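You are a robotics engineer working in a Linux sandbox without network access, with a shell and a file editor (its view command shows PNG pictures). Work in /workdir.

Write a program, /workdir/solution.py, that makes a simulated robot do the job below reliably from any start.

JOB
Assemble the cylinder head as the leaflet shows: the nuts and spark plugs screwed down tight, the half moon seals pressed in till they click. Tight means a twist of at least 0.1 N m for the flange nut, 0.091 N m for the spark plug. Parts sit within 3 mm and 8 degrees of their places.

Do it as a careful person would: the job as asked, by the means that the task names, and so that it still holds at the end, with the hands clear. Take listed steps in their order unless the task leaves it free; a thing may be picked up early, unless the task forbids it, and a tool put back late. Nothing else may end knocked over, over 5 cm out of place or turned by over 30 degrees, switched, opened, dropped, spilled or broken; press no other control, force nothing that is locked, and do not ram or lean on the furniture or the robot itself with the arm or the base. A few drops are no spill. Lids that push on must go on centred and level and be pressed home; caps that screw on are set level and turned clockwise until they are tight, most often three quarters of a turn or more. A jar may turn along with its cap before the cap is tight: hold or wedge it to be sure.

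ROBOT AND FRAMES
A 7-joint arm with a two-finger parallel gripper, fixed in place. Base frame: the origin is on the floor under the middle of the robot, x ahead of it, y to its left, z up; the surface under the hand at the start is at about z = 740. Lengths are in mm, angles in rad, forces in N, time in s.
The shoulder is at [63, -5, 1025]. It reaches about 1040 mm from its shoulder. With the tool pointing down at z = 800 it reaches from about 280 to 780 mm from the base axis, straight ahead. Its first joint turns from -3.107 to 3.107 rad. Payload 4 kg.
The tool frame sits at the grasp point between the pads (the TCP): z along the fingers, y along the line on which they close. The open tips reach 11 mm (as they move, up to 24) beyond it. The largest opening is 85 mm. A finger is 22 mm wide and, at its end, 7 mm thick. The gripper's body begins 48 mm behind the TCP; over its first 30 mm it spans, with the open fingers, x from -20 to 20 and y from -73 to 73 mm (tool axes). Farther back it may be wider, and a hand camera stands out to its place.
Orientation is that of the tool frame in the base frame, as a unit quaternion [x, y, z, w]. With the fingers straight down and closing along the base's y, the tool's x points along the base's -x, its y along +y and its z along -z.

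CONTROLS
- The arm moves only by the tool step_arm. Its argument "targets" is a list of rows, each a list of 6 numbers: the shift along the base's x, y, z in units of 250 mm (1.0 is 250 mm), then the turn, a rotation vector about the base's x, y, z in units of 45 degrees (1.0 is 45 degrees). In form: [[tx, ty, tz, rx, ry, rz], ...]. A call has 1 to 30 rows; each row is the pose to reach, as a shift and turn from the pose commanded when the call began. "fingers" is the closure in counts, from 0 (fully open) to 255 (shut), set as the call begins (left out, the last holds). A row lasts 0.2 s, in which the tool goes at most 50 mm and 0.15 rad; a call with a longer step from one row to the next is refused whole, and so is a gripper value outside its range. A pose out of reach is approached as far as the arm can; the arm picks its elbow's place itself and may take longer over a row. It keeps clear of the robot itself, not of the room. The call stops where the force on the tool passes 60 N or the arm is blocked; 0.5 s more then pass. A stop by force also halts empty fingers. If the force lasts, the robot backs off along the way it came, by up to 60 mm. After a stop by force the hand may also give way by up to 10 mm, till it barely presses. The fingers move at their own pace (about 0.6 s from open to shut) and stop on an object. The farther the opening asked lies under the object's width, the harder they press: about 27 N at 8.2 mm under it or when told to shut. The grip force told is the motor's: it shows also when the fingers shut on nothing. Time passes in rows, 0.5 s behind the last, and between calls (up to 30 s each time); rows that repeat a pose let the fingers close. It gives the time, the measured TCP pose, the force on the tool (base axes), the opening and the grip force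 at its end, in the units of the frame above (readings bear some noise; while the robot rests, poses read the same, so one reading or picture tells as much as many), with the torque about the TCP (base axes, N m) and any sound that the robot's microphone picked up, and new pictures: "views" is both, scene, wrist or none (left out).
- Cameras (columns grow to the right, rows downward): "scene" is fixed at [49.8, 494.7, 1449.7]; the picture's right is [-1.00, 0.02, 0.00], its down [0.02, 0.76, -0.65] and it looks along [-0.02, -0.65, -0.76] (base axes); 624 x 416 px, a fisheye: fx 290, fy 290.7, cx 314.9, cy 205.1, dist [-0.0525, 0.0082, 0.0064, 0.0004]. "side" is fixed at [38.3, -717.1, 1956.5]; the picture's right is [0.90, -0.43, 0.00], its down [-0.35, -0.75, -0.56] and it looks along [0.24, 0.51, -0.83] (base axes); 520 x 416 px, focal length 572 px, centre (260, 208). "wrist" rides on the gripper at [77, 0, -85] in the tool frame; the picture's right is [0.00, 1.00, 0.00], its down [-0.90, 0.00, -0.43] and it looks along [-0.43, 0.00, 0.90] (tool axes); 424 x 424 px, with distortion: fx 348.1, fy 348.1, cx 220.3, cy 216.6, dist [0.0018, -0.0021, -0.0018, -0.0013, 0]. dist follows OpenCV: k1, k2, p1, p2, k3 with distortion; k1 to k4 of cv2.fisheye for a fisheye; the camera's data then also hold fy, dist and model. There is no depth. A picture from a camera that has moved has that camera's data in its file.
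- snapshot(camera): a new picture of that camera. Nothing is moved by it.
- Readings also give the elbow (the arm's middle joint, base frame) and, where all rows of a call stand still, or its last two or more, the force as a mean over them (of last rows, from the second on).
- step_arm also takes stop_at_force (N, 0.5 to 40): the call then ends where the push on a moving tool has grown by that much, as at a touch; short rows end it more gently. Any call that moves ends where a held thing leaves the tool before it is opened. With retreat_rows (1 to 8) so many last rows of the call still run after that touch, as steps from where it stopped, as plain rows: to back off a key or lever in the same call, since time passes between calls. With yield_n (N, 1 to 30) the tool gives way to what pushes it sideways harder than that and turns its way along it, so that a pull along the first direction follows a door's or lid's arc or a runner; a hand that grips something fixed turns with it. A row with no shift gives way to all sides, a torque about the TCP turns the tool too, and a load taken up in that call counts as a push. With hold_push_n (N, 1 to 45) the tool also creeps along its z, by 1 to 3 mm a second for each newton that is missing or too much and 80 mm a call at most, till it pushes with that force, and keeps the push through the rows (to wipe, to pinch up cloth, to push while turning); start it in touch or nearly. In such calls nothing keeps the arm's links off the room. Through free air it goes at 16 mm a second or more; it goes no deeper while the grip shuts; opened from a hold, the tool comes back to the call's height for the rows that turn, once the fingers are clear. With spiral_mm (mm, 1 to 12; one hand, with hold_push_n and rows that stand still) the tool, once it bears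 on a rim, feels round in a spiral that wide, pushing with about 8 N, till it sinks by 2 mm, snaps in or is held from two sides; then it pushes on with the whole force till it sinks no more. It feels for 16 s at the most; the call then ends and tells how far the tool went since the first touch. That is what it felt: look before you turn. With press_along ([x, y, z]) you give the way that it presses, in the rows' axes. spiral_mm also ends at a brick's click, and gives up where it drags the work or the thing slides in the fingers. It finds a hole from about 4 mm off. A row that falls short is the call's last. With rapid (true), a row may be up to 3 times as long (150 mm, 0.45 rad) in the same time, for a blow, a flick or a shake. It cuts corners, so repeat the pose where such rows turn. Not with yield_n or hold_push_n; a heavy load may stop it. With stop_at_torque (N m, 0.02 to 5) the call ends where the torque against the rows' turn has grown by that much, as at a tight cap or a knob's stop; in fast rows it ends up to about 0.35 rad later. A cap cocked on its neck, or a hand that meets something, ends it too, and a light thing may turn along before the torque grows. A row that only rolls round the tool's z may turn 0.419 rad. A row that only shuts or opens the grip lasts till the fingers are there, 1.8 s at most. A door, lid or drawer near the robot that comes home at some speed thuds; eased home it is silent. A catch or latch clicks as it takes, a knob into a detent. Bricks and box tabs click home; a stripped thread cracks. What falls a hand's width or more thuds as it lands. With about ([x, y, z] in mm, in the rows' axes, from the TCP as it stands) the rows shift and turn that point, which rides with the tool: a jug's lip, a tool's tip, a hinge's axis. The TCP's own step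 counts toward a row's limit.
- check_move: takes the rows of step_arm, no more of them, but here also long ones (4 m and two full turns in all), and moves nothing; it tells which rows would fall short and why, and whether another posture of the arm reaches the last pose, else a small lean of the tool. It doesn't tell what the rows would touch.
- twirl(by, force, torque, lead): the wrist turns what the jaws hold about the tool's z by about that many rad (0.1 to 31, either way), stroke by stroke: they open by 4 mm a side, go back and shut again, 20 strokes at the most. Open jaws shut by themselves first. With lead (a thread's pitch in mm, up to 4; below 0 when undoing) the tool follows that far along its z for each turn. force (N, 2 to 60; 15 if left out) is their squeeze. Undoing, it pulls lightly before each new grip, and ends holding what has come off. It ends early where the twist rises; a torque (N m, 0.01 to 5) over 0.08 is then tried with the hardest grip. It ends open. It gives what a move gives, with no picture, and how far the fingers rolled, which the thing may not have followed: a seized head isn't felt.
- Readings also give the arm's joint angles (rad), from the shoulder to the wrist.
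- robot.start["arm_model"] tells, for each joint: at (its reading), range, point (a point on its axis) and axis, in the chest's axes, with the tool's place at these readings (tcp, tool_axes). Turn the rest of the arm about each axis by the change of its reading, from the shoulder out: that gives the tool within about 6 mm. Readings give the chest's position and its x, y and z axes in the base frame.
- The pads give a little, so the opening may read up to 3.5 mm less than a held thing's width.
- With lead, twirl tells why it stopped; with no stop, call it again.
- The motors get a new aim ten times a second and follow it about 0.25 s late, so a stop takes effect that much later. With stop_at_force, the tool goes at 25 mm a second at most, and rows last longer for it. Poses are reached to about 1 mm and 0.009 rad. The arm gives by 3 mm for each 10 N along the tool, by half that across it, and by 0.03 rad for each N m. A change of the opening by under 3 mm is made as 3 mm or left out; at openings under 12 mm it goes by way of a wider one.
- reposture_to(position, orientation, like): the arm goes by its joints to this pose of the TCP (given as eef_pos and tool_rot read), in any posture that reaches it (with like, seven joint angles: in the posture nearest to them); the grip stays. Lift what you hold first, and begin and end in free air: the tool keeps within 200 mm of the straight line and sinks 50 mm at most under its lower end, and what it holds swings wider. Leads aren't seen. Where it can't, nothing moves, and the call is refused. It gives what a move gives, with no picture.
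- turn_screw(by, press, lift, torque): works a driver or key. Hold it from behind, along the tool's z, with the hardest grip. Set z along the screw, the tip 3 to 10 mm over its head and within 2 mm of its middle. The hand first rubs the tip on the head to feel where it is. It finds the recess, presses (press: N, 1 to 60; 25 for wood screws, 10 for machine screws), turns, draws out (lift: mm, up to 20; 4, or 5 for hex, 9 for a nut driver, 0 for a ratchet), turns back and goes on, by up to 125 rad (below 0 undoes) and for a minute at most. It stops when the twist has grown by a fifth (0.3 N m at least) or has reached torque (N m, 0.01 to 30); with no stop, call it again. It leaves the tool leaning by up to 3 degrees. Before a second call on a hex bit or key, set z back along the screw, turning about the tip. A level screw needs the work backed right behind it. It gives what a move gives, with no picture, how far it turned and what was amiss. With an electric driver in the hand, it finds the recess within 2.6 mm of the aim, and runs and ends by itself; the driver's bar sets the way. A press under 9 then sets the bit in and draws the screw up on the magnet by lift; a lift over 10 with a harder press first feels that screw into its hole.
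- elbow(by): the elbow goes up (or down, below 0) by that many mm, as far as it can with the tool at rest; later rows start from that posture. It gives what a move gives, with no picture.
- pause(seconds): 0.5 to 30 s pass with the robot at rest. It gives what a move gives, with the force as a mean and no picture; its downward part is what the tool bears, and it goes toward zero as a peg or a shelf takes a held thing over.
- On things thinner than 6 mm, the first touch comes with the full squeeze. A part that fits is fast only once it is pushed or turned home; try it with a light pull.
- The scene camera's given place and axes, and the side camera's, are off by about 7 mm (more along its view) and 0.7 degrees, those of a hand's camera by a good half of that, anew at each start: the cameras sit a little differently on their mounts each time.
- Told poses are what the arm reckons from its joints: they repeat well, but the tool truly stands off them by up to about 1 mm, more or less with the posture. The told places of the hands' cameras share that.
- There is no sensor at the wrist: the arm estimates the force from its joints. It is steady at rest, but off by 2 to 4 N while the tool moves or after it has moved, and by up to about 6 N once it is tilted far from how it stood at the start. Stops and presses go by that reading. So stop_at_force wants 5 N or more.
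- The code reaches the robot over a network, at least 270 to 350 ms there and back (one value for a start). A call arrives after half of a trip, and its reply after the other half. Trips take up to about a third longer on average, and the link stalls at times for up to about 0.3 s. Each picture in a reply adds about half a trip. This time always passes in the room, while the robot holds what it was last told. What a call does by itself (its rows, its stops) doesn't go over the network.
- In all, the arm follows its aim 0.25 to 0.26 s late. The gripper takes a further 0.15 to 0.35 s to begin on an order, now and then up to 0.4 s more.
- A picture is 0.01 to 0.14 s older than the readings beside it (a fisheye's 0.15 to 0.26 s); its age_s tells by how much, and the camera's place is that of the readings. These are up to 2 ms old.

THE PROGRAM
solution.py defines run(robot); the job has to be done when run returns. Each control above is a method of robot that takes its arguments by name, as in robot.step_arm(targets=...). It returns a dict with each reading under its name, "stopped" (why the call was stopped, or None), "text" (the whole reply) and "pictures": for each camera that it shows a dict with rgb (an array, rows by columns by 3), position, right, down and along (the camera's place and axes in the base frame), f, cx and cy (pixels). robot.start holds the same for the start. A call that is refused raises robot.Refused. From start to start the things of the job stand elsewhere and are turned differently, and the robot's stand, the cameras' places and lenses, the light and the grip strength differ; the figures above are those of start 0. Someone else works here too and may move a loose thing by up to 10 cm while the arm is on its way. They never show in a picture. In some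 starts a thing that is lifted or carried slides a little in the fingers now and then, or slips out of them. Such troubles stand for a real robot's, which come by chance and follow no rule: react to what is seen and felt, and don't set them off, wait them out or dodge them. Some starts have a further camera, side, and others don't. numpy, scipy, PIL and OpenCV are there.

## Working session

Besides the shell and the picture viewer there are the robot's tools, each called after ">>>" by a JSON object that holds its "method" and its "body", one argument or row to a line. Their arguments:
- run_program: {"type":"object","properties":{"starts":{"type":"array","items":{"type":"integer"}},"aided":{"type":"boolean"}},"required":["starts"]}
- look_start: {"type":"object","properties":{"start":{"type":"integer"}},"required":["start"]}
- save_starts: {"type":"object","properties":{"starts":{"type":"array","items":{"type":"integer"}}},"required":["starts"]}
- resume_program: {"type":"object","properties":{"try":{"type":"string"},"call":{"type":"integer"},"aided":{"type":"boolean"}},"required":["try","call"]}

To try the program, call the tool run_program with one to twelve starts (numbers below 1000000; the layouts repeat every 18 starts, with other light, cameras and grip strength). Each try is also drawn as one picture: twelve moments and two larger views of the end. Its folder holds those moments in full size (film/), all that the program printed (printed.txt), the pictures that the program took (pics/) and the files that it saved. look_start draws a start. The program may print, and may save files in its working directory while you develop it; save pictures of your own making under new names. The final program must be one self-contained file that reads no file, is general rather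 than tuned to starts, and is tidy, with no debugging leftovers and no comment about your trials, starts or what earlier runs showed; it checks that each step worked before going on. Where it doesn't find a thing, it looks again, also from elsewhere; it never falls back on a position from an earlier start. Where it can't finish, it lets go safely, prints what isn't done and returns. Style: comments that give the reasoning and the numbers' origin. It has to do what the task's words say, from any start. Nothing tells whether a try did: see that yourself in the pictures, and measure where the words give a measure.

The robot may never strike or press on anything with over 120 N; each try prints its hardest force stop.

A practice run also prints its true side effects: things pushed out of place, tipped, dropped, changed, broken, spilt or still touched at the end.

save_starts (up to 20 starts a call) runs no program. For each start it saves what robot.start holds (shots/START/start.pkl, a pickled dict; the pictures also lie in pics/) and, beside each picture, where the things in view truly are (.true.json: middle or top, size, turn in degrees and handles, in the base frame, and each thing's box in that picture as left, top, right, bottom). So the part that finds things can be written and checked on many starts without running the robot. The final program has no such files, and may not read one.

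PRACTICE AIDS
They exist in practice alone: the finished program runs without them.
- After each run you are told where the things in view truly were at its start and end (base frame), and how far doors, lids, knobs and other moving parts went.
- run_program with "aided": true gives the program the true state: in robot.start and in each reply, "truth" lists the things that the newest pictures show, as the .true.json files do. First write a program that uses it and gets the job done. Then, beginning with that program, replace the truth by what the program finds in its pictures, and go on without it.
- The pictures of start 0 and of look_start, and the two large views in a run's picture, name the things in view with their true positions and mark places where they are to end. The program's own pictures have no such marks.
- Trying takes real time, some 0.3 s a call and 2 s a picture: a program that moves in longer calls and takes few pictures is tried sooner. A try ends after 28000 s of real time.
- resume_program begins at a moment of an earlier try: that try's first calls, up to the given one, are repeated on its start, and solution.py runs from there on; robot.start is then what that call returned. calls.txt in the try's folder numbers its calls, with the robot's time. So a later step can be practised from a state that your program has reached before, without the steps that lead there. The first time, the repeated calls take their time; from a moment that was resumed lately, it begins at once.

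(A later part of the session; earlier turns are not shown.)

```bash
cd /workdir && cp solution.py tmp/solution_1050.py && sed -n 400,800p solution.py
```

```text
    def T(self):
        return self.tool @ self.mount.T

    def tints(self):
        """Warmth (red over blue), yellowness and brightness, as logarithms; the first two ignore shadows."""
        r, g, b = np.log(cv2.GaussianBlur(self.rgb.astype(np.float32), (0, 0), 0.8) + 6).transpose(2, 0, 1)
        return r - b, 2 * g - r - b, g

    def colours(self):
        """From 0 to 1, how much each pixel is wood, and how much more grey, brass, red or black than the wood near it.

        Grey things are 0.3 to 0.6 less warm than the wood, brass is 0.3 to 0.7 yellower, rubber 0.7 and more darker.
        The floor can be as warm as the wood, but is far darker."""
        usual = self.mount.wood
        wood = ((abs(self.tints[0] - usual[0]) < 0.2) & (self.tints[2] > usual[2] - 0.7)).astype(np.float32)
        share = cv2.blur(wood, (91, 91)) + 0.01
        warm, yellow, bright = (tint - (cv2.blur(tint * wood, (91, 91)) + 0.01 * np.float32(level)) / share
                                for tint, level in zip(self.tints, usual))
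        grey = np.clip(-warm / 0.2 - 0.5, 0, 1)
        return {"wood": wood, "grey": grey, "brass": np.clip(yellow / 0.2 - 0.5, 0, 1) * np.clip(warm / 0.2 + 1, 0, 1),
                "red": (warm > 0.3) & (yellow < -0.15),
                "black": np.clip(-bright / 0.4 - 1, 0, 1) * np.maximum(grey, np.clip(-bright / 0.4 - 3, 0, 1))}

    def edge_maps(self):
        """For 8 directions of the normal, how clear an edge each pixel has (0 to 255)."""
        gx, gy = (cv2.Sobel(self.image, -1, dx, 1 - dx, scale=1 / 8) for dx in (1, 0))
        a, b = (gx * gx - gy * gy).sum(2), 2 * (gx * gy).sum(2)
        across = [np.maximum(a * np.cos(t) + b * np.sin(t), 0) for t in np.arange(8) * np.pi / 4]
        return np.stack([255 * g / (g + FAINT ** 2) for g in across], -1).astype(np.uint8)

    def silhouette(self, things):
        """The pixels that the things (body, pose) cover."""
        mask = np.zeros(self.rgb.shape[:2], np.uint8)
        for body, T in things:
            for corners in body.pieces:
                p = apply(inv(self.T) @ T, corners)
                front, back = p[p[:, 2] > 15], p[p[:, 2] <= 15, None]       # it is cut off 15 mm before the lens
                cuts = back + (front - back) * (15 - back[..., 2:]) / (front - back)[..., 2:]
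                p = np.vstack([front, *cuts])
                if len(front):
                    uv = p[:, :2] / p[:, 2:] * self.focal + self.centre
                    cv2.fillConvexPoly(mask, cv2.convexHull((uv * 8).astype(np.int32)), 1, shift=3)
        return mask

    def scale(self, p):
        """Pixels per mm at a point."""
        return self.focal[0] / max(apply(inv(self.T), p)[2], 30)

    def pixels(self, p):
        """Where points in the camera's own frame show."""
        x, y = np.moveaxis(np.clip(p[..., :2] / np.maximum(p[..., 2:], 1), -2, 2), -1, 0)
        k1, k2, p1, p2, k3 = self.dist
        r2 = x * x + y * y
        gain = 1 + r2 * (k1 + r2 * (k2 + r2 * k3))
        return np.stack([x * gain + 2 * p1 * x * y + p2 * (r2 + 2 * x * x),
                         y * gain + 2 * p2 * x * y + p1 * (r2 + 2 * y * y)], -1) * self.focal + self.centre

    def project(self, P):
        return self.pixels(apply(inv(self.T), P))

    def ground(self, uv, z):
        """The point at height z that shows at each pixel."""
        K = np.array([[self.focal[0], 0, self.centre[0]], [0, self.focal[1], self.centre[1]], [0, 0, 1]])
        flat = cv2.undistortPoints(np.asarray(uv, float).reshape(-1, 1, 2), K, self.dist)[:, 0]
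        rays = np.c_[flat, np.ones(len(flat))] @ self.T[:3, :3].T
        points = self.T[:3, 3] + rays * (z - self.T[2, 3]) / np.minimum(rays[:, 2:], -0.05)
        return points.reshape(*np.shape(uv)[:-1], 3)

    def shows(self, P, blockers=(), margin=4):
        """Whether each point lies in the picture, and not behind the fingers or a blocker (body, pose)."""
        uv = self.project(P)
        seen = (uv > margin).all(1) & (uv < self.size - 1 - margin).all(1)
        for body, T in [(self.fingers, self.tool), *blockers]:
            if seen.any():
                back = inv(T)
                seen[seen] = ~body.hides(apply(back, P[seen]), apply(back, self.T[:3, 3]),
                                         -1.0 if body is self.fingers else 0.8)
        return seen

    def outline(self, shape, T, blockers=(), tweak=np.zeros(6)):
        """The visible edges of a shape at T: points in the camera's frame, their pixels, their normals there."""
        local = inv(nudged(self.T, tweak)) @ T
        E = shape.edges(inv(local)[:3, 3])
        E = E[self.shows(apply(T, E[:, :3]), blockers)]
        p = apply(local, E[:, :3])
        uv = self.pixels(p)
        along = (self.pixels(p + E[:, 3:] @ local[:3, :3].T * 0.1) - uv) * p[:, 2:] / self.focal * 10
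        keep = norm(along, axis=1) > 0.25       # an edge seen end-on has no direction
        return p[keep], uv[keep], unit(along[keep]) @ [[0, 1], [-1, 0]]

    def edge_near(self, uv, normals, reach):
        """The offset along each normal to the likeliest edge within reach (px), and that edge's contrast."""
        s = np.arange(-reach - 1, reach + 1.01, 0.5)
        spots = (uv[:, None, None] + s[:, None, None] * normals[:, None, None]
                 + np.array([[-1], [0], [1]]) * (normals @ [[0, 1], [-1, 0]])[:, None, None])
        spots = spots.reshape(len(uv), -1, 2).astype(np.float32)
        profile = cv2.remap(self.image, spots, None, cv2.INTER_CUBIC, borderMode=cv2.BORDER_REPLICATE)
        profile = profile.reshape(len(uv), len(s), 3, 3).mean(2)
        slope, s = norm(profile[:, 2:] - profile[:, :-2], axis=2), s[1:-1]
        peaks = (slope[:, 1:-1] >= slope[:, 2:]) & (slope[:, 1:-1] > slope[:, :-2])
        merit = peaks * np.sqrt(slope[:, 1:-1]) * np.exp(-(s[1:-1] / reach) ** 2)
        i, rows = merit.argmax(1) + 1, np.arange(len(uv))
        a, b, c = slope[rows, i - 1], slope[rows, i], slope[rows, i + 1]
        offset = s[i] + np.clip(0.25 * (a - c) / np.minimum(a - 2 * b + c, -1e-6), -0.5, 0.5)
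        return offset, peaks.any(1) * b * b / (b * b + FAINT ** 2)


FAINT = 0.07                    # an edge of this slope (per px, in log colour) counts half; wood grain has less
VIEW_SPREAD = [0.25] * 3 + [0.0007] * 3     # how far the camera stands off the arm's reckoning from pose to pose
MOUNT_SPREAD = [4.0, 4.0, 7.0] + [0.008] * 3    # the task's figures for the told mount: more along its view
LYING = [5, 5, 3, 0.08, 0.08, 0.3]          # the doubts about a first guess: shift, then turn
TUMBLED = [8, 8, 8, 0.25, 0.25, 0.25]
LEVEL = [30, 30, 30, 0.002, 0.002, 0.5]
STANDING = [30, 30, 0.3, 0.0005, 0.0005, 0.5]


class Fit:
    """A shape's pose T, moved until its edges lie on the pictures' edges.

    spread is the doubt about the given pose (shift, then turn, in the given axes); reach lists the search
    widths in px, round by round. With calibrate the camera's mount is solved for as well.
    match is the share of the visible edges that were found, seen their number."""

    def __init__(self, shape, T, views, spread, reach=(5, 3, 2, 2), blockers=(), axes=np.eye(3), calibrate=False):
        self.shape, self.T = shape, T
        mount = views[0].mount
        prior = np.concatenate([spread, MOUNT_SPREAD if calibrate else [1e-6] * 6, VIEW_SPREAD * len(views)]) ** -2.0
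        x = np.zeros(len(prior))
        if calibrate:
            off = inv(mount.told) @ mount.T
            x[6:12] = *off[:3, 3], *rotvec(off)
        for width in reach:
            J, d, contrast = self.measure(views, x, width, blockers, axes)
            step = np.zeros(len(x))
            for _ in range(4):      # reweighting, so that foreign edges lose their say
                weight = contrast / (1 + ((d - J @ step) / max(width / 4, 0.45)) ** 2) / max(width / 4, 0.6) ** 2
                step = np.linalg.solve((J.T * weight) @ J + np.diag(prior), (J.T * weight) @ d - prior * x)
            x += step
            self.T = pose(self.T[:3, 3] + axes @ step[:3], rot(axes @ step[3:6]) @ self.T[:3, :3])
            if calibrate:
                mount.T = nudged(mount.told, x[6:12])
        hits = contrast * np.exp(-((d - J @ step) / 0.9) ** 2)
        self.seen, self.match = len(hits), hits.sum() / max(len(hits), 1)

    def measure(self, views, x, width, blockers, axes):
        """Each edge point's offset from its edge in the picture, and how the unknowns move it."""
        rows = [np.zeros((0, len(x) + 2))]
        for i, view in enumerate(views):
            own = slice(12 + 6 * i, 18 + 6 * i)
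            p, uv, normals = view.outline(self.shape, self.T, blockers, x[own])
            if len(p):
                g = normals * view.focal / p[:, 2:]
                g = np.c_[g, -(g * p[:, :2]).sum(1) / p[:, 2]]
                lever = p - apply(inv(view.T), self.T[:3, 3])
                R = view.T[:3, :3].T @ axes
                J = np.zeros((len(p), len(x)))
                J[:, :6] = np.c_[g @ R, np.cross(lever, g) @ R]
                J[:, 6:12] = J[:, own] = -np.c_[g, np.cross(p, g)]
                rows.append(np.column_stack([J, *view.edge_near(uv, normals, width)]))
        rows = np.vstack(rows)
        return rows[:, :-2], rows[:, -2], rows[:, -1]


def grow(mask, px):
    n = 2 * int(round(px)) + 1
    return cv2.dilate(mask, cv2.getStructuringElement(cv2.MORPH_ELLIPSE, (n, n)))


def search(shape, views, turns, spots, slack, blockers=(), resting=True):
    """For each turn of a shape, the spot at which most of its edges lie within slack mm of the pictures' edges.

    The spots are for its lowest point if it is resting, else for its middle. Returns (score, pose) for each turn."""
    middle = spots.mean(0)
    maps = [cv2.GaussianBlur(grow(view.edge_maps, 0.6 * slack * view.scale(middle)), (0, 0),
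                             0.5 * slack * view.scale(middle)) for view in views]
    results = []
    for R in turns:
        lift = -Z * (shape.body.points @ R[2]).min() * resting
        total, count = np.zeros(len(spots)), 0
        for view, edges in zip(views, maps):
            _, uv, normals = view.outline(shape, pose(middle + lift, R), blockers)
            shifts = view.project(spots + lift) - view.project(middle + lift)
            u, v = (np.clip((uv[:, None, i] + shifts[:, i] + 0.5).astype(int), 0, view.size[i] - 1) for i in (0, 1))
            bins = np.round(np.arctan2(normals[:, 1], normals[:, 0]) * 8 / np.pi).astype(int) % 8
            total += edges[v, u, bins[:, None]].sum(0)
            count += len(uv)
        results.append((total.max() / 255 / (count + 10), pose(spots[total.argmax()] + lift, R)))
    return results


# ---------------------------------------------------------------- the arm

# Link lengths as robot.start["arm_model"] gives them.
UPPER_ARM, FOREARM, HAND = 420.8, 314.4, 309.5
SHOULDER = np.array([60.0, 0, 1025])
REACH = (252.0, 724.0)          # shoulder to wrist; the elbow's ends give 243 and 735


def posture(T):
    """Joint angles that put the tool at T with the elbow up; None if it is out of reach."""
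    z = T[:3, 2]
    v = T[:3, 3] - HAND * z - SHOULDER
    d = norm(v)
    if not REACH[0] - 2 < d < REACH[1] + 2 or np.hypot(*v[:2]) < 150:
        return None
    azimuth = np.arctan2(v[1], v[0])
    out = np.array([np.cos(azimuth), np.sin(azimuth), 0])
    left = np.array([-out[1], out[0], 0])
    elbow = np.arccos((d * d - UPPER_ARM ** 2 - FOREARM ** 2) / (2 * UPPER_ARM * FOREARM))
    rise = np.arcsin(v[2] / d) + np.arccos((UPPER_ARM ** 2 + d * d - FOREARM ** 2) / (2 * UPPER_ARM * d))
    fore = out * np.cos(rise - elbow) + Z * np.sin(rise - elbow)
    hinge, bend = unit(np.cross(fore, z)), angle(fore, z)
    twist = np.arctan2(-np.cross(left, hinge) @ fore, left @ hinge)
    spin = np.arctan2(np.cross(hinge, T[:3, 1]) @ z, -hinge @ T[:3, 1])
    return np.array([azimuth, np.pi / 2 - rise, 0, elbow, twist, bend, spin])


def strain(T):
    """How awkward a tool pose is for the arm: 0 is easy, inf is not to be used."""
    q = posture(T)
    # The joints end at 3.05 (5th, 7th) and 2.04 (6th); the wrist is singular where the 6th is 0.
    if q is None or abs(q[4]) > 1.75 or not 0.22 < q[5] < 1.93 or abs(q[6]) > 2.95:
        return np.inf
    return (0.3 * q[4] ** 2 + 0.05 * q[6] ** 2 + 8 * max(0, abs(q[6]) - 2.2) ** 2
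            + 3 * max(0, 0.45 - q[5]) + 3 * max(0, q[5] - 1.75))


def to_polar(T):
    """A tool pose as the wrist's azimuth and radius, the TCP's height, the lean and the spin."""
    wrist = T[:3, 3] - HAND * T[:3, 2] - SHOULDER
    azimuth = np.arctan2(wrist[1], wrist[0])
    R = rot(-Z * azimuth) @ T[:3, :3]
    lean = align(-Z, R[:, 2])
    x = lean.T @ R[:, 0]
    return np.array([azimuth, np.hypot(*wrist[:2]), T[2, 3], *rotvec(lean)[:2], np.arctan2(x[1], x[0])])


def from_polar(c):
    """The inverse of to_polar; the wrist is drawn in or out as far as the arm's reach asks."""
    R = rot(Z * c[0]) @ rot([c[3], c[4], 0]) @ heading(c[5] + np.pi)
    height = c[2] - HAND * R[2, 2] - SHOULDER[2]
    r = np.clip(c[1], *np.sqrt(np.maximum(np.square(REACH) - height ** 2, 0)))
    return pose(SHOULDER + [r * np.cos(c[0]), r * np.sin(c[0]), height] + HAND * R[:, 2], R)


def line_path(A, B, step=45.0, twist=0.14):
    """Poses along the straight line from A to B, within the limits of a row (50 mm, 0.15 rad)."""
    d, w = B[:3, 3] - A[:3, 3], rotvec(B[:3, :3] @ A[:3, :3].T)
    n = max(1, int(np.ceil(max(norm(d) / step, norm(w) / twist))))
    return [pose(A[:3, 3] + d * k / n, rot(w * k / n) @ A[:3, :3]) for k in range(1, n + 1)]


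def polar_path(a, b, step):
    """Poses from a to b (polar), so that the way stays in reach and the last joint in range.

    The wrist takes the chord, which keeps a carried part over the bench, but stays 230 mm off the shoulder."""
    def between(t):
        c, swing = a + (b - a) * t, np.clip(abs(b[0] - a[0]), 0.01, 3.0)
        chord = np.sin(swing) / (np.sin((1 - t) * swing) / a[1] + np.sin(t * swing) / b[1])
        c[1] = max(chord, min(a[1], b[1], 230))
        return from_polar(c)

    times = np.linspace(0, 1, 25 + int(20 * abs(b[0] - a[0])))
    fine = [between(t) for t in times]
    rows = np.cumsum([0] + [max(norm(Q[:3, 3] - P[:3, 3]) / step, norm(rotvec(Q @ inv(P))) / 0.135)
                            for P, Q in zip(fine, fine[1:])])
    marks = np.linspace(0, rows[-1], int(rows[-1]) + 2)[1:]
    return [between(t) for t in np.interp(marks, rows, times)]


def counts(width):
    """The closure to ask for an opening; the jaws are linear."""
    return int(np.clip(round(255 * (1 - width / STROKE)), 0, 255))


class Arm:
    """The robot's controls in terms of poses. Moves start from the measured pose, so nothing drifts."""

    def __init__(self, robot):
        self.robot, self.heard = robot, ""
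        self.note(robot.start)

    def note(self, reply):
        self.reply = reply
        self.T = pose(reply["eef_pos"], Rotation.from_quat(reply["tool_rot"]).as_matrix())
        self.width = reply["grip_width"]
        self.stopped = reply.get("stopped") or ""
        self.heard += str(reply.get("heard") or "")
        self.joints = np.array(reply["joint angles"], float)
        return reply

    def rows(self, path):
        return [[float(x) for x in (*(P[:3, 3] - self.T[:3, 3]) / 250,
                                    *rotvec(P[:3, :3] @ self.T[:3, :3].T) / (np.pi / 4))] for P in path]

    def follow(self, path, rest=0, views=None, **options):
        """Runs through the poses, in as few calls as may be. False if the arm stopped or fell short."""
        path = [path[0]] + [P for A, B in zip(path, path[1:]) for P in line_path(A, B, 48, 0.147)] + [path[-1]] * rest
        while path:
            path[:1] = line_path(self.T, path[0], 48, 0.147)
            part = list(itertools.takewhile(
                lambda P: norm(rotvec(P[:3, :3] @ self.T[:3, :3].T)) < 2.9, path[:30]))
            path = path[len(part):]
            if views and not path:
                options["views"] = views
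            self.note(self.robot.step_arm(targets=self.rows(part), **options))
            if self.stopped or "out of reach" in self.reply["text"]:
                return False
        return True

    def stand(self, rows, **options):
        """Rows that stand still, while the jaws or a press do their work."""
        self.note(self.robot.step_arm(targets=[[0.0] * 6] * rows, **options))

    def rise(self, z):
        self.follow(self.legs(self.T, z, 30)[0] or [self.T])

    def legs(self, T, over, step):
        """The way to T as three paths: up to the height over, across, and down."""
        a, b, q = to_polar(self.T), to_polar(T), posture(T)
        a[5] = self.joints[6] + wrap(a[5] - self.joints[6])
        if q is not None:
            b[5] = q[6] + wrap(b[5] - q[6])
        up, down = a.copy(), b.copy()
        up[2], down[2] = max(a[2], over), max(b[2], over)
        return [polar_path(c, d, step) if norm(c - d) > 0.5 or c is up else []
                for c, d in ((a, up), (up, down), (down, b))]


# ---------------------------------------------------------------- the bench

class Thing:
    """A shape at a pose; merit (0 to 1) tells how well the pictures bore it out."""

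    def __init__(self, shape, T, merit=1.0):
        self.shape, self.T, self.merit = shape, T, merit
        self.checked = False        # whether it has been looked at from close by

    @property
    def at(self):
        return self.T[:3, 3]

    @property
    def solid(self):
        return self.shape.body, self.T


def solids(things):
    return [thing.solid for thing in things]


def overlap(thing, others):
    """How deep a thing reaches into any of the others."""
    depth = 0
    for other in others:
        if norm(other.at - thing.at) < other.shape.body.radius + thing.shape.body.radius:
            for a, b in ((thing, other), (other, thing)):
                P = b.shape.body.points
                P = apply(b.T, np.vstack([P, P / 2]) if b.shape in FILL else P)     # a small part's inside too
                if other.shape is HEAD:
                    P = P[SOCKETS.gap(apply(inv(other.T), P)) > 0]
                depth = max(depth, -a.shape.body.gap(apply(inv(a.T), P)).min(initial=0))
    return depth


def grid(centre, radius, step, heights):
    """Spots within a radius round the centre, at each height."""
    t = np.arange(-(radius // step), radius // step + 1) * step
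    return np.array([(centre[0] + x, centre[1] + y, z) for x in t for y in t for z in heights
                     if np.hypot(x, y) <= radius])


def best_views(views, p, count, blockers=()):
    """The nearest views that show the point."""
    seeing = [view for view in views if view.shows(np.array([p]), blockers, 8)[0]]
    return sorted(seeing, key=lambda view: norm(view.T[:3, 3] - p))[:count]


class Plan:
    """The survey's pictures as one map of the bench from above, in cells of 4 mm."""

    CELL, CORNER, SIZE = 4.0, np.array([-500.0, -1100.0]), (400, 550)

    def __init__(self, views):
        self.views = views
        self.cells = np.moveaxis(np.indices(self.SIZE), 0, -1) * self.CELL + self.CORNER
        wood = cv2.morphologyEx((self.layer("wood", TABLE) > 0.7).astype(np.uint8), cv2.MORPH_OPEN, np.ones((3, 3)))
        _, labels, stats, _ = cv2.connectedComponentsWithStats(wood)
        big = 1 + np.flatnonzero(stats[1:, cv2.CC_STAT_AREA] >= 0.2 * stats[1:, cv2.CC_STAT_AREA].max(initial=0))
        if not len(big):
            raise Trouble("the bench is not in sight")
        self.edges = ConvexHull(self.cells[np.isin(labels, big)]).equations      # a bench top is convex

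    def bare(self):
        """The share of bare wood in the 100 mm round each cell."""
        return cv2.blur(np.nan_to_num(self.layer("wood", TABLE)), (25, 25))
```

```bash
cd /workdir && sed -n 800,1260p solution.py
```

```text
    def layer(self, colour, z, views=None, ground=None):
        """The share of the views in which each cell, taken at height z, has the colour (nan where none shows it).
        ground gives the pixels of a view that count; else all do that the fingers leave free."""
        total, count = np.zeros(self.SIZE), np.zeros(self.SIZE)
        for view in views or self.views:
            uv = view.project(np.dstack([self.cells, np.full(self.SIZE, z)])).astype(np.float32)
            free = ground(view) if ground else grow(view.silhouette([(view.fingers, view.tool)]), 8) == 0
            free = cv2.remap(free.astype(np.uint8), uv, None, cv2.INTER_NEAREST)
            total += free * cv2.remap(view.colours[colour], uv, None, cv2.INTER_LINEAR)
            count += free
        return total / np.where(count, count, np.nan)

    def inside(self, P):
        """How far each point lies within the bench's edge."""
        return -functools.reduce(np.maximum, (P[..., 0] * a + P[..., 1] * b + c for a, b, c in self.edges))

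    @functools.lru_cache(maxsize=4)
    def inside_picture(self, view):
        """The same for the ground at each pixel of a picture."""
        pixels = np.moveaxis(np.indices(view.rgb.shape[:2])[::-1, ::4, ::4], 0, -1) + 1.5
        return cv2.resize(self.inside(view.ground(pixels, TABLE)).astype(np.float32), tuple(view.size))

    def rectangles(self, length, width, z, count, views=None, ground=None):
        """The poses of the grey patches on the bench, taken at height z, that are most like such a rectangle."""
        grey = np.nan_to_num(self.layer("grey", z, views, ground) - 0.5) * (self.inside(self.cells) > 0)
        yaws = np.arange(36) * np.pi / 36
        n = int((np.hypot(length, width) / 2 + 30) / self.CELL)
        x, y = (np.indices((2 * n + 1,) * 2) - n) * self.CELL
        scores = np.zeros((len(yaws), *self.SIZE), np.float32)
        for score, yaw in zip(scores, yaws):
            out = np.maximum(abs(x * np.cos(yaw) + y * np.sin(yaw)) - length / 2,
                             abs(y * np.cos(yaw) - x * np.sin(yaw)) - width / 2)
            core, halo = out < 0, (out > 5) & (out < 30)
            kernel = core / core.sum() - 0.5 * halo / halo.sum()
            score[:] = cv2.filter2D(grey, -1, kernel, borderType=cv2.BORDER_CONSTANT)
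        best = scores.max(0)
        for _ in range(count):
            cell = np.unravel_index(best.argmax(), self.SIZE)
            yield pose((*self.cells[cell], TABLE), rot(Z * yaws[scores[:, cell[0], cell[1]].argmax()]))
            best[norm(self.cells - self.cells[cell], axis=2) < 70] = -1


def locate(shape, views, guesses, radius, swing, slack, spread=STANDING, blockers=()):
    """The best fit of a big thing near any of the guessed poses, within a radius and a swing either way."""
    fits = []
    for T in guesses:
        near = [view for view in views if view.shows(apply(T, shape.sharp[::5, :3]), blockers).mean() > 0.15]
        if near:
            step = 2 * slack / shape.body.radius
            turns = [rot(Z * yaw) @ T[:3, :3] for yaw in np.arange(-(swing // step), swing // step + 1) * step]
            spots = grid(T[:3, 3], radius, 1.5 * slack, [apply(T, shape.body.points)[:, 2].min()])
            _, T = max(search(shape, near, turns, spots, slack, blockers), key=lambda found: found[0])
            fits.append(Fit(shape, T, near, spread, (8, 6, 4, 3, 2, 2), blockers))
    return max(fits, key=lambda fit: fit.match * min(fit.seen, 100), default=None)


HALF_TURN = turn(Z * np.pi)


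def find_head(plan):
    """The best fit of the head, if any. From above it is a grey patch whose middle lies 23.5 mm off the camshaft."""
    guesses = [T @ side @ pose(Y * 23.5) for T in plan.rectangles(316, 150, TABLE + 70, 3)
               for side in (np.eye(4), HALF_TURN)]
    return locate(HEAD, plan.views, guesses, 30, 0.15, 4)


def calibrate(head, views):
    """Solves for the camera's mount, till the pictures agree on the head's pose, and returns that.

    The head has parallel edges 6 to 8 mm apart, to which a joint fit can lock on wrongly. So it is first sought
    in each picture alone: seen from different sides, a camera off its place puts it in different places."""
    mount = views[0].mount
    for solved in range(4):
        alone = [locate(HEAD, [view], [levelled(head, TABLE)], 24, 0.03, 2) for view in views]
        if not all(alone):
            break
        places = np.array([fit.T[:2, 3] for fit in alone])
        if solved and np.ptp(places, axis=0).max() < 1.5 and np.mean([fit.match for fit in alone]) > 0.4:
            return head
        effects = np.vstack([np.c_[np.eye(2), -view.T[:2, :2]] for view in views])
        place, offset = np.linalg.lstsq(effects, places.ravel(), rcond=None)[0].reshape(2, 2)
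        mount.T, head = mount.T @ pose((*offset, 0)), pose((*place, TABLE), head[:3, :3])
        for reach in [(10, 6, 4, 2)] * 2 + [(3, 2, 2)]:
            head = Fit(HEAD, levelled(head, TABLE), views, STANDING, reach, calibrate=True).T
    mount.T = mount.told
    raise Trouble("the pictures don't agree on where the cylinder head is")


SMALL = {"grey": (TAPPET, CAP, PLUG, SEAL), "brass": (NUT,)}    # the parts that a blob of each colour may be
FILL = {TAPPET: 0.5, CAP: 0.5, PLUG: 0.3, SEAL: 0.8, NUT: 0.6}  # metal mirrors the wood, except where it faces up
BOARDS = (PLUG_BOARD, CAM_BOARD)
# A part's merit is the share of its edges that were found, times how well its colour matched.
CLEAR = 0.45                    # a part in plain view reaches this
SURE = 0.28                     # the least at which a part counts as seen
CREDIBLE = 0.2                  # the least that is worth a close look before the whole bench is searched


def in_the_way(blockers, views, centre, radius):
    """Those blockers that hide anything near the centre in one of the views."""
    P = centre + box(*[(-radius, 0, radius)] * 2, (0, radius))
    return [(body, T) for body, T in blockers
            if any(body.hides(apply(inv(T), P), apply(inv(T), view.T[:3, 3])).any() for view in views)]


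class Scene:
    """What is known to be on the bench."""

    def __init__(self, plan, head):
        self.plan, self.head = plan, head
        self.furniture, self.loose = [], []
        self.fitted = []            # (shape, pose in the head's frame)
        self.losses = []            # places where parts have gone astray
        self.refuted = []           # places where a close look found nothing to take

    def assembly(self):
        return [self.head] + [Thing(shape, self.head.T @ T) for shape, T in self.fitted]

    def things(self, but=()):
        return [thing for thing in self.assembly() + self.furniture + self.loose if thing not in but]

    def find_leaflet(self):
        """Adds the leaflet, which stands facing the head. True if it is clearly seen."""
        guesses = [T if (T[:3, 3] - self.head.at) @ T[:3, 1] > 0 else T @ HALF_TURN
                   for T in self.plan.rectangles(420, 190, TABLE + 3, 3, ground=self.open_ground)]
        views, blockers = self.plan.views, solids(self.things())
        fits = [locate(LEAFLET, views, [T @ pose(Y * -95)], 70, 0.2, 4, blockers=blockers) for T in guesses]
        # A fit may lock on to the printed frame, 10 mm within the paper's edge; a finer search frees it.
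        fits += [locate(LEAFLET, views, [levelled(fit.T, TABLE)], 14, 0.02, 1.3, blockers=blockers)
                 for fit in fits if fit]
        found = [Thing(LEAFLET, fit.T, fit.match * min(1, fit.seen / 40)) for fit in fits if fit]
        found = [thing for thing in found if thing.merit > CLEAR and overlap(thing, [self.head]) < 10]
        self.furniture += sorted(found, key=lambda thing: thing.merit)[-1:]
        return any(thing.merit > 0.6 for thing in found)        # its long edges alone match to 0.5 anywhere along it

    def take_stock(self, views):
        """Finds the parts and their boards."""
        self.find_camshaft(self.plan.views)
        self.scan(views)
        self.find_boards(views)

    def find_camshaft(self, views):
        """Adds the camshaft, a long grey patch. It is sought level at the height of its saddles, then at any slant,
        and on top of the head if that is where it was lost."""
        def ground(view):       # the floor beyond the bench is grey too
            return self.open_ground(view) & (self.plan.inside_picture(view) > 9)

        guesses = [shifted(T, Z * 41) for T in self.plan.rectangles(240, 22, TABLE + 43, 3, views, ground)]
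        fit = locate(CAMSHAFT, views, guesses, 20, 0.1, 2, LEVEL, solids(self.things()))
        found = [Thing(CAMSHAFT, fit.T, fit.match * min(1, fit.seen / 180))] if fit else []
        if not fit or found[0].merit < CLEAR:
            spots = [T[:3, 3] for T in guesses]
            spots += [np.array([*p[:2], TABLE + RIM + 10]) for p in self.losses[-1:] if self.head_gap(p) < 30]
            found += [self.puzzle_out(CAMSHAFT, best_views(views, p, 3), p) for p in spots if best_views(views, p, 1)]
        best = max(found, key=lambda thing: thing.merit, default=None)
        if best and best.merit > CLEAR and self.enter(best):
            self.find_boards(views)
            return best
        return None

    def find_boards(self, views):
        """Adds the boards that are not known yet, by the parts in their holders, which lie along a board's x.
        The camshaft is at its board's origin, 41 mm up; the plugs stand 70 mm apart, 110 mm from theirs."""
        shafts = [thing for thing in self.loose if thing.shape is CAMSHAFT and abs(thing.at[2] - TABLE - 41) < 6]
        plugs = [thing for thing in self.loose if thing.shape is PLUG and thing.T[2, 2] > 0.9]
        clues = [(CAM_BOARD, shaft.at, shaft.T[:3, 0], 0) for shaft in shafts]
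        clues += [(PLUG_BOARD, (a.at + b.at) / 2, a.at - b.at, 110) for a, b in itertools.combinations(plugs, 2)
                  if abs(norm(a.at - b.at) - 70) < 10]
        for shape, at, along, offset in clues:
            if all(thing.shape is not shape for thing in self.furniture):
                T = pose((*at[:2], TABLE), rot(Z * np.arctan2(along[1], along[0])))
                guesses = [T @ side @ pose(Y * offset) for side in (np.eye(4), HALF_TURN)]
                fit = locate(shape, views, guesses, 6, 0.04, 1.5, blockers=solids(self.things()))
                if fit and fit.seen > 40:
                    self.furniture.append(Thing(shape, fit.T, fit.match))

    def supports(self, at, radius):
        """The heights on which a part within a radius of this point may lie: the bench, or a board (9 mm)."""
        depths = []
        for board in self.furniture:
            if board.shape in BOARDS:
                slab, p = board.shape.body.pieces[0][:, :2], apply(inv(board.T), at)[:2]
                depths.append(min(*(p - slab.min(0)), *(slab.max(0) - p)))
        depth = max(depths, default=-np.inf)
        return [TABLE] * int(depth < radius) + [TABLE + 9] * int(depth > -radius or len(depths) < 2)

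    def open_ground(self, view, but=()):
        """The pixels that neither the fingers nor a known thing cover."""
        known = [thing for thing in self.things(but) if thing.shape not in BOARDS]
        return (grow(view.silhouette(solids(known)), 4) | grow(view.silhouette([(view.fingers, view.tool)]), 6)) == 0

    def blobs(self, view):
        """The patches in a picture that could be a part and that no known thing explains: (size, colour, pixel)."""
        free, inside = self.open_ground(view), self.plan.inside_picture(view)
        square = np.ones((3, 3), np.uint8)
        # The floor is grey too, so grey only counts well within the bench's edge.
        masks = {colour: cv2.morphologyEx(cv2.morphologyEx(
            ((view.colours[colour] > 0.5) & free & (inside > margin)).astype(np.uint8),
            cv2.MORPH_CLOSE, square), cv2.MORPH_OPEN, square) for colour, margin in (("grey", 9), ("brass", -15))}
        # What joins on to something long or red, or runs out of the picture, is not one of the parts.
        red = view.colours["red"] & free
        _, groups, spans, _ = cv2.connectedComponentsWithStats(grow(masks["grey"] | masks["brass"] | red, 2))
        for colour, mask in masks.items():
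            _, labels, stats, centres = cv2.connectedComponentsWithStats(mask)
            for i in range(1, len(stats)):
                at = view.ground(centres[i], TABLE + 15)
                scale, area, group = view.scale(at), stats[i, cv2.CC_STAT_AREA], groups[labels == i][0]
                corner, span = spans[group, :2], spans[group, 2:4]
                if (area > 30 * scale ** 2 and span.max() < 170 * scale and red[groups == group].sum() < 25 * scale ** 2
                        and corner.min() > 0 and (corner + span < view.size).all() and norm(at - self.head.at) < 750):
                    yield area, colour, centres[i]

    def judge(self, shape, T, views, spread, blockers, ground, reach=(4, 3, 2, 2)):
        """A part fitted from the pose T. Its merit is the share of its edges that were found, cut down where its
        silhouette lacks its colour, where that colour goes on beyond it (over each view's open ground), and where
        it would reach into the assembly."""
        fit = Fit(shape, T, views, spread, reach, blockers)
        area, inside, around = 1e-6, 1e-6, 0
        for view, free in zip(views, ground):
            mask = view.silhouette([(shape.body, fit.T)])
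            halo = (grow(mask, 5 * view.scale(fit.T[:3, 3])) > grow(mask, 1)) & (self.plan.inside_picture(view) > 5)
            if shape.colour == "grey":      # grey in front of grey tells nothing
                mask = mask * free
            colour = view.colours[shape.colour]
            area, inside, around = area + mask.sum(), inside + (colour * mask).sum(), around + colour[halo & free].sum()
        thing = Thing(shape, fit.T @ turn(X * np.pi) if shape is TAPPET and fit.T[2, 2] < 0 else fit.T)
        edges = fit.match * min(1, fit.seen / (180 if shape is CAMSHAFT else 30))       # a few edge points prove little
        colour = min(1, inside / area / FILL.get(shape, 0.5)) * inside / (inside + around)
        thing.merit = edges * colour * np.clip(1.75 - overlap(thing, self.assembly()) / 4, 0, 1)
        return thing

    def identify(self, shape, views, source, uv):
        """The best fit of a part of that shape to the blob at uv in the source view."""
        at = source.ground(uv, TABLE + 15)
        everything = solids(self.things())
        views = [source] + best_views([view for view in views if view is not source], at, 2, everything[:1])
        blockers = in_the_way(everything, views, at, shape.body.radius)
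        slack = 0.3 + shape.body.radius / 20
        found = []
        for tilt, period in shape.rests:
            heights = shape.body.points @ tilt[2]
            # The blob is mostly the part's top. It lies on the bench or on a board.
            spots = np.vstack([grid(source.ground(uv, z + 0.75 * np.ptp(heights)), 0.5 * shape.body.radius,
                                    1.5 * slack, [z]) for z in self.supports(at, shape.body.radius)])
            turns = [rot(Z * yaw) @ tilt for yaw in np.arange(0, period - 0.01, 2.4 * slack / shape.body.radius)]
            found += sorted(search(shape, views, turns, spots, slack, blockers), key=lambda f: -f[0])[:2]
        found = sorted(found, key=lambda f: -f[0])[:6]
        ground = [self.open_ground(view) for view in views]
        return max((self.judge(shape, T, views, LYING, blockers, ground) for _, T in found),
                   key=lambda thing: thing.merit)

    def scan(self, views):
        """Adds the parts that these pictures show and that are not known yet."""
        new, tried = [], []
        for _, colour, uv, view in sorted(((*blob, view) for view in views for blob in self.blobs(view)),
                                          key=lambda blob: -blob[0]):
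            at = view.ground(uv, TABLE + 15)
            explained = grow(view.silhouette(solids(new)), 3)[int(uv[1]), int(uv[0])]
            if explained or sum(norm(at - p) < 12 for p in tried) > 1:
                continue
            tried.append(at)
            best = max((self.identify(shape, views, view, uv) for shape in SMALL[colour]), key=lambda t: t.merit)
            if best.merit > SURE and self.enter(best):
                new.append(best)
        return new

    def enter(self, part):
        """Puts a part on the map, unless a better one takes up its room. True if it did."""
        rivals = [thing for thing in self.loose if overlap(part, [thing]) > 3]
        if any(thing.checked or thing.merit > part.merit for thing in rivals):
            return False
        self.loose = [thing for thing in self.loose if thing not in rivals] + [part]
        return True

    def puzzle_out(self, shape, views, at):
        """The best fit of a part that lies any way up near a point: on the head, or leaning on something."""
        r = shape.body.radius
        blockers = in_the_way(solids(self.things()), views, at, r)
        slack = 1 + r / 30
        axis, spins = shape.spindle
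        count = int(4 * np.pi * (r / (2.4 * slack)) ** 2)
        heights = (2 * np.arange(count) + 1) / count - 1
        # Steps of the golden angle spread the directions evenly over the sphere.
        directions = [rot(Z * 2.4 * k) @ (np.sqrt(1 - h * h), 0, h) for k, h in enumerate(heights)]
        # Where the spindle lies across the part, its two ends look alike.
        turns = [align(axis, d) @ rot(axis * 2 * np.pi * k / spins) for d in directions if axis is Z or 0 <= d[2] < 0.8
                 for k in range(spins)]
        step = max(1.5 * slack, 3)      # a long part's middle is far up if it stands on end
        spots = grid(at, 8 + min(r / 2, 30), 1.5 * slack, at[2] + np.arange(-3 * step, np.clip(r - 5, 20, 30), step))
        found = sorted(search(shape, views, turns, spots, slack, blockers, False), key=lambda f: -f[0])[:25]
        ground = [self.open_ground(view) for view in views]
        return max((self.judge(shape, T, views, TUMBLED, blockers, ground, (8, 5, 3, 2, 2)) for _, T in found),
                   key=lambda thing: thing.merit)

    def review(self, views, part):
        """Brings the bench up to date from close pictures of a part. Returns what lies in its place, if anything.
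        The neighbours in full view are taken off the map meanwhile, so that a false one can't mask a true one."""
        def blockers(thing):
            return in_the_way(solids(self.things([thing])), views, thing.at, thing.shape.body.radius)

        for board in self.furniture:
            if board.shape in BOARDS:
                spread = [1.5, 1.5, 0.1, 1e-4, 1e-4, 0.01]
                board.T = Fit(board.shape, board.T, views, spread, blockers=blockers(board)).T
        near = [thing for thing in self.loose if thing.shape in FILL and thing is not part and all(
            view.shows(apply(thing.T, thing.shape.body.points), blockers(thing)).mean() > 0.7 for view in views)]
        self.loose = [thing for thing in self.loose if thing not in near + [part]]
        found = self.recognise_camshaft(views, part) if part.shape is CAMSHAFT else self.recognise(views, part)
        if found:
            found.checked = True
            self.loose = [thing for thing in self.loose if overlap(found, [thing]) < 3] + [found]
        else:
            self.refuted.append(part.at)
        for thing in sorted(near, key=lambda thing: -thing.merit):
            seen = self.refit(views, thing)
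            if 0.08 < seen.merit < CLEAR:
                seen = self.recognise(views, thing, False) or thing
            if seen.merit > SURE and self.enter(seen):
                seen.checked = thing.checked and seen.shape is thing.shape
        self.scan(views)
        return found

    def refit(self, views, part):
        """A part, fitted anew from where it was thought to be."""
        blockers = in_the_way(solids(self.things()), views, part.at, part.shape.body.radius)
        ground = [self.open_ground(view) for view in views]
        return self.judge(part.shape, part.T, views, LYING, blockers, ground, (8, 5, 3, 2, 2))

    def recognise_camshaft(self, views, part):
        """The camshaft where it was thought to be, or None. Its lobes tell how far it has rolled."""
        blockers = in_the_way(solids(self.things()), views, part.at, CAMSHAFT.body.radius)
        fit = locate(CAMSHAFT, views, [part.T], 10, 0.1, 2, [30, 30, 30, 0.05, 0.05, 0.5], blockers)
        T = fit.T if fit and fit.match > 0.45 else self.puzzle_out(CAMSHAFT, views, part.at).T
        fit = max((Fit(CAMSHAFT, T @ turn(X * roll), views, TUMBLED, (6, 4, 2, 2), blockers)
                   for roll in rad(range(0, 360, 30))), key=lambda fit: fit.match)
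        return Thing(CAMSHAFT, fit.T, fit.match) if fit.match > 0.4 else None

    def recognise(self, views, part, thorough=True):
        """The small part that close pictures show where this one was thought to be, or None. Far from where the
        parts belong, and against the head's many edges, only a clear one counts."""
        blockers = in_the_way(solids(self.things()), views, part.at, part.shape.body.radius)
        ground = [self.open_ground(view) for view in views]
        options = [self.refit(views, part)]
        if not self.on_head(part):
            top = views[0].project(part.at + Z * (part.at[2] - part.shape.body.lowest(part.T)) / 2)
            alike = SMALL.get(part.shape.colour, SMALL["grey"])
            options += [self.identify(shape, views, views[0], top) for shape in alike]
        unclear = 0.08 < max(thing.merit for thing in options) < CLEAR and not self.stray(part)
        if thorough and (unclear or self.head_gap(part.at) < 20):       # it may lean on something
            options.append(self.puzzle_out(part.shape, views, part.at))
        best = max(options, key=lambda thing: thing.merit)
        # Within the fit's own doubt about its tilt, a part that is nearly upright stands level. A seal may rock.
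        if angle(best.T[:3, 2], Z) < rad(3 if best.shape is SEAL else 7):
            level = self.judge(best.shape, levelled(best.T, best.at[2]), views, LEVEL, blockers, ground)
            best = level if level.merit > 0.87 * best.merit else best
        # The pictures tell a height to about 2 mm only; the top that the part lies on tells it better.
        gap = min((z - best.shape.body.lowest(best.T) for z in self.supports(best.at, 5)), key=abs)
        if abs(gap) < 3:
            best.T = shifted(best.T, Z * gap)
        return best if best.merit > (CLEAR if self.stray(best) or self.on_head(best) else SURE) else None

    def examine(self, views, shape, seat):
        """The pose (in the head's frame) of the part that is on or over a seat, or None if there is none. An empty
        seat has much the same outline as its part, so the edges that the part should hide count against it."""
        assembly, screwed = self.assembly(), shape in (NUT, PLUG)
        spread = [1, 1, 4, 0.012, 0.012, 0.2 if screwed else 0.02]
        guesses = [self.head.T @ shifted(seat, Z * rise) @ turn(Z * yaw)
                   for rise in (0, 3, 6, 9) for yaw in (rad([0, 15, 30, 45]) if screwed else [0])]
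        fits = [Fit(shape, T, views, spread, (4, 3, 2, 2), solids(assembly)) for T in guesses]
        fit = max(fits, key=lambda fit: fit.match - 0.01 * abs(fit.T[2, 3] - TABLE - seat[2, 3]))
        T, showing = inv(self.head.T) @ fit.T, [0]
        for view, thing in itertools.product(views, assembly):
            others = solids(other for other in assembly if other is not thing)
            p, uv, normals = view.outline(thing.shape, thing.T, others)
            eye = inv(self.head.T @ seat) @ view.T
            covered = shape.body.hides(apply(eye, p), eye[:3, 3], 1.0)
            if covered.any():
                offsets, contrast = view.edge_near(uv[covered], normals[covered], 2)
                showing += list(contrast * np.exp(-(offsets / 1.2) ** 2))
        merit = fit.match - 0.5 * np.mean(showing)
        if shape is NUT:        # its stud still shows through it, but nothing on the bare head is brass
            merit += 0.4 * np.mean([(view.colours["brass"] * mask).sum() / max(mask.sum(), 1)
                                    for view in views for mask in [view.silhouette([(shape.body, fit.T)])]])
        in_line = norm(T[:2, 3] - seat[:2, 3]) < 3 and angle(T[:3, 2], Z) < rad(8)      # the task's limits
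        if in_line and merit > SURE and T[2, 3] > seat[2, 3] - 4:
            return shifted(T, Z * max(0, seat[2, 3] - T[2, 3]))
        return None

    def head_gap(self, p):
        """How far a point lies beside the head, seen from above."""
        return HEAD.body.gap(apply(inv(self.head.T), [(*p[:2], TABLE + 10)]))[0]

    def on_head(self, thing):
        return self.head_gap(thing.at) < 0

    def stray(self, thing):
        """By how much a thing is more than 150 mm from the head, the boards and where parts were lost."""
        homes = [self.head] + [thing for thing in self.furniture if thing.shape in BOARDS]
        gaps = [home.shape.body.gap(apply(inv(home.T), [thing.at]))[0] for home in homes]
        return max(0, min(gaps + [norm((thing.at - p)[:2]) - 50 for p in self.losses]) - 150)

    def credit(self, thing, shape):
        """How credible it is that a thing is a part of this shape. A stray thing is more likely a bit of something
        else, and from afar the grey parts can be taken for each other. What lies on the head is in the way, so it
        goes first."""
        doubt = self.stray(thing) / 200 + 0.25 * sum(norm(thing.at - p) < 15 for p in self.refuted)
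        if norm((thing.at - SHOULDER)[:2]) > 950:       # out of any reach
            return -np.inf
        if thing.shape is shape:
            return thing.merit - doubt + 0.5 * self.on_head(thing)
        alike = shape in SMALL["grey"] and thing.shape in SMALL["grey"] and not thing.checked and not doubt
        return CREDIBLE + 0.01 / (1 + thing.merit) if alike else -np.inf

    def likeliest(self, shape):
        best = max(self.loose, key=lambda thing: self.credit(thing, shape), default=None)
        return best if best and self.credit(best, shape) > -np.inf else None

    def seek(self, shape, views):
        """Adds all that is new in these pictures; True if there is a credible new part of that shape."""
        new = [self.find_camshaft(views)] if shape is CAMSHAFT else []
        new += self.scan(views)
        return any(thing and thing.shape is shape and self.credit(thing, shape) > CREDIBLE for thing in new)

    def changes(self, shape, head_then, then, now):
        """Compares two like sets of pictures of the head. Returns up to three places where they agree that there
        are new edges which no known thing explains, each as a part to be looked at more closely."""
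        layers = []
        for z in np.arange(8, 140, 6):      # the places where a part's middle could be: 4 to 16 mm over something
            P = np.array(list(itertools.product(range(-210, 211, 5), range(-155, 111, 5), [z])), float)
            height = np.minimum(HEAD.body.gap(P), z)
            layers.append(apply(self.head.T, P[(height > 4) & (height < 16)]))
        P = np.vstack(layers)
        P = P[self.plan.inside(P) > 0]
        total, count = np.zeros(len(P)), np.zeros(len(P))
        known = solids(self.assembly()[1:] + self.loose)
        for old, new in zip(then, now):
            pixels = np.moveaxis(np.indices(new.rgb.shape[:2])[::-1], 0, -1)
            uv = old.project(apply(head_then @ inv(self.head.T), new.ground(pixels, TABLE + 60))).astype(np.float32)
            before = np.dstack([cv2.remap(grow(edges, 2), uv, None, cv2.INTER_NEAREST, borderValue=255)
                                for edges in np.moveaxis(old.edge_maps, 2, 0).copy()])
            fresh = (new.edge_maps.astype(np.float32) - before).max(2).clip(0) / 255
            fresh *= grow(new.silhouette(known + [(new.fingers, new.tool)]), 4) == 0
            fresh = cv2.GaussianBlur(fresh, (0, 0), min(shape.body.radius / 2, 10) * new.scale(self.head.at + Z * 60))
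            seen = np.concatenate([new.shows(part, solids(self.assembly())) for part in np.array_split(P, 10)])
            u, v = new.project(P[seen]).round().astype(int).T
            total[seen] += np.sqrt(fresh[v, u])
            count += seen
        score, marks = total / (count + 0.7), []
        while len(marks) < 3 and score.max() > CREDIBLE:
            marks.append(Thing(shape, pose(P[score.argmax()]), score.max()))
            score[norm(P - marks[-1].at, axis=1) < 22] = 0
        return marks


# ---------------------------------------------------------------- planning

FAR = 40.0                      # gaps wider than this don't matter
HOVER = 45.0                    # the hand comes in along its fingers from this far back
SNUG = 1.2                      # the least room for a finger: the arm is true to about 1 mm

# jaws: the ways to pinch the part, each an axis, the width along it and a point between the pads; the first is
```

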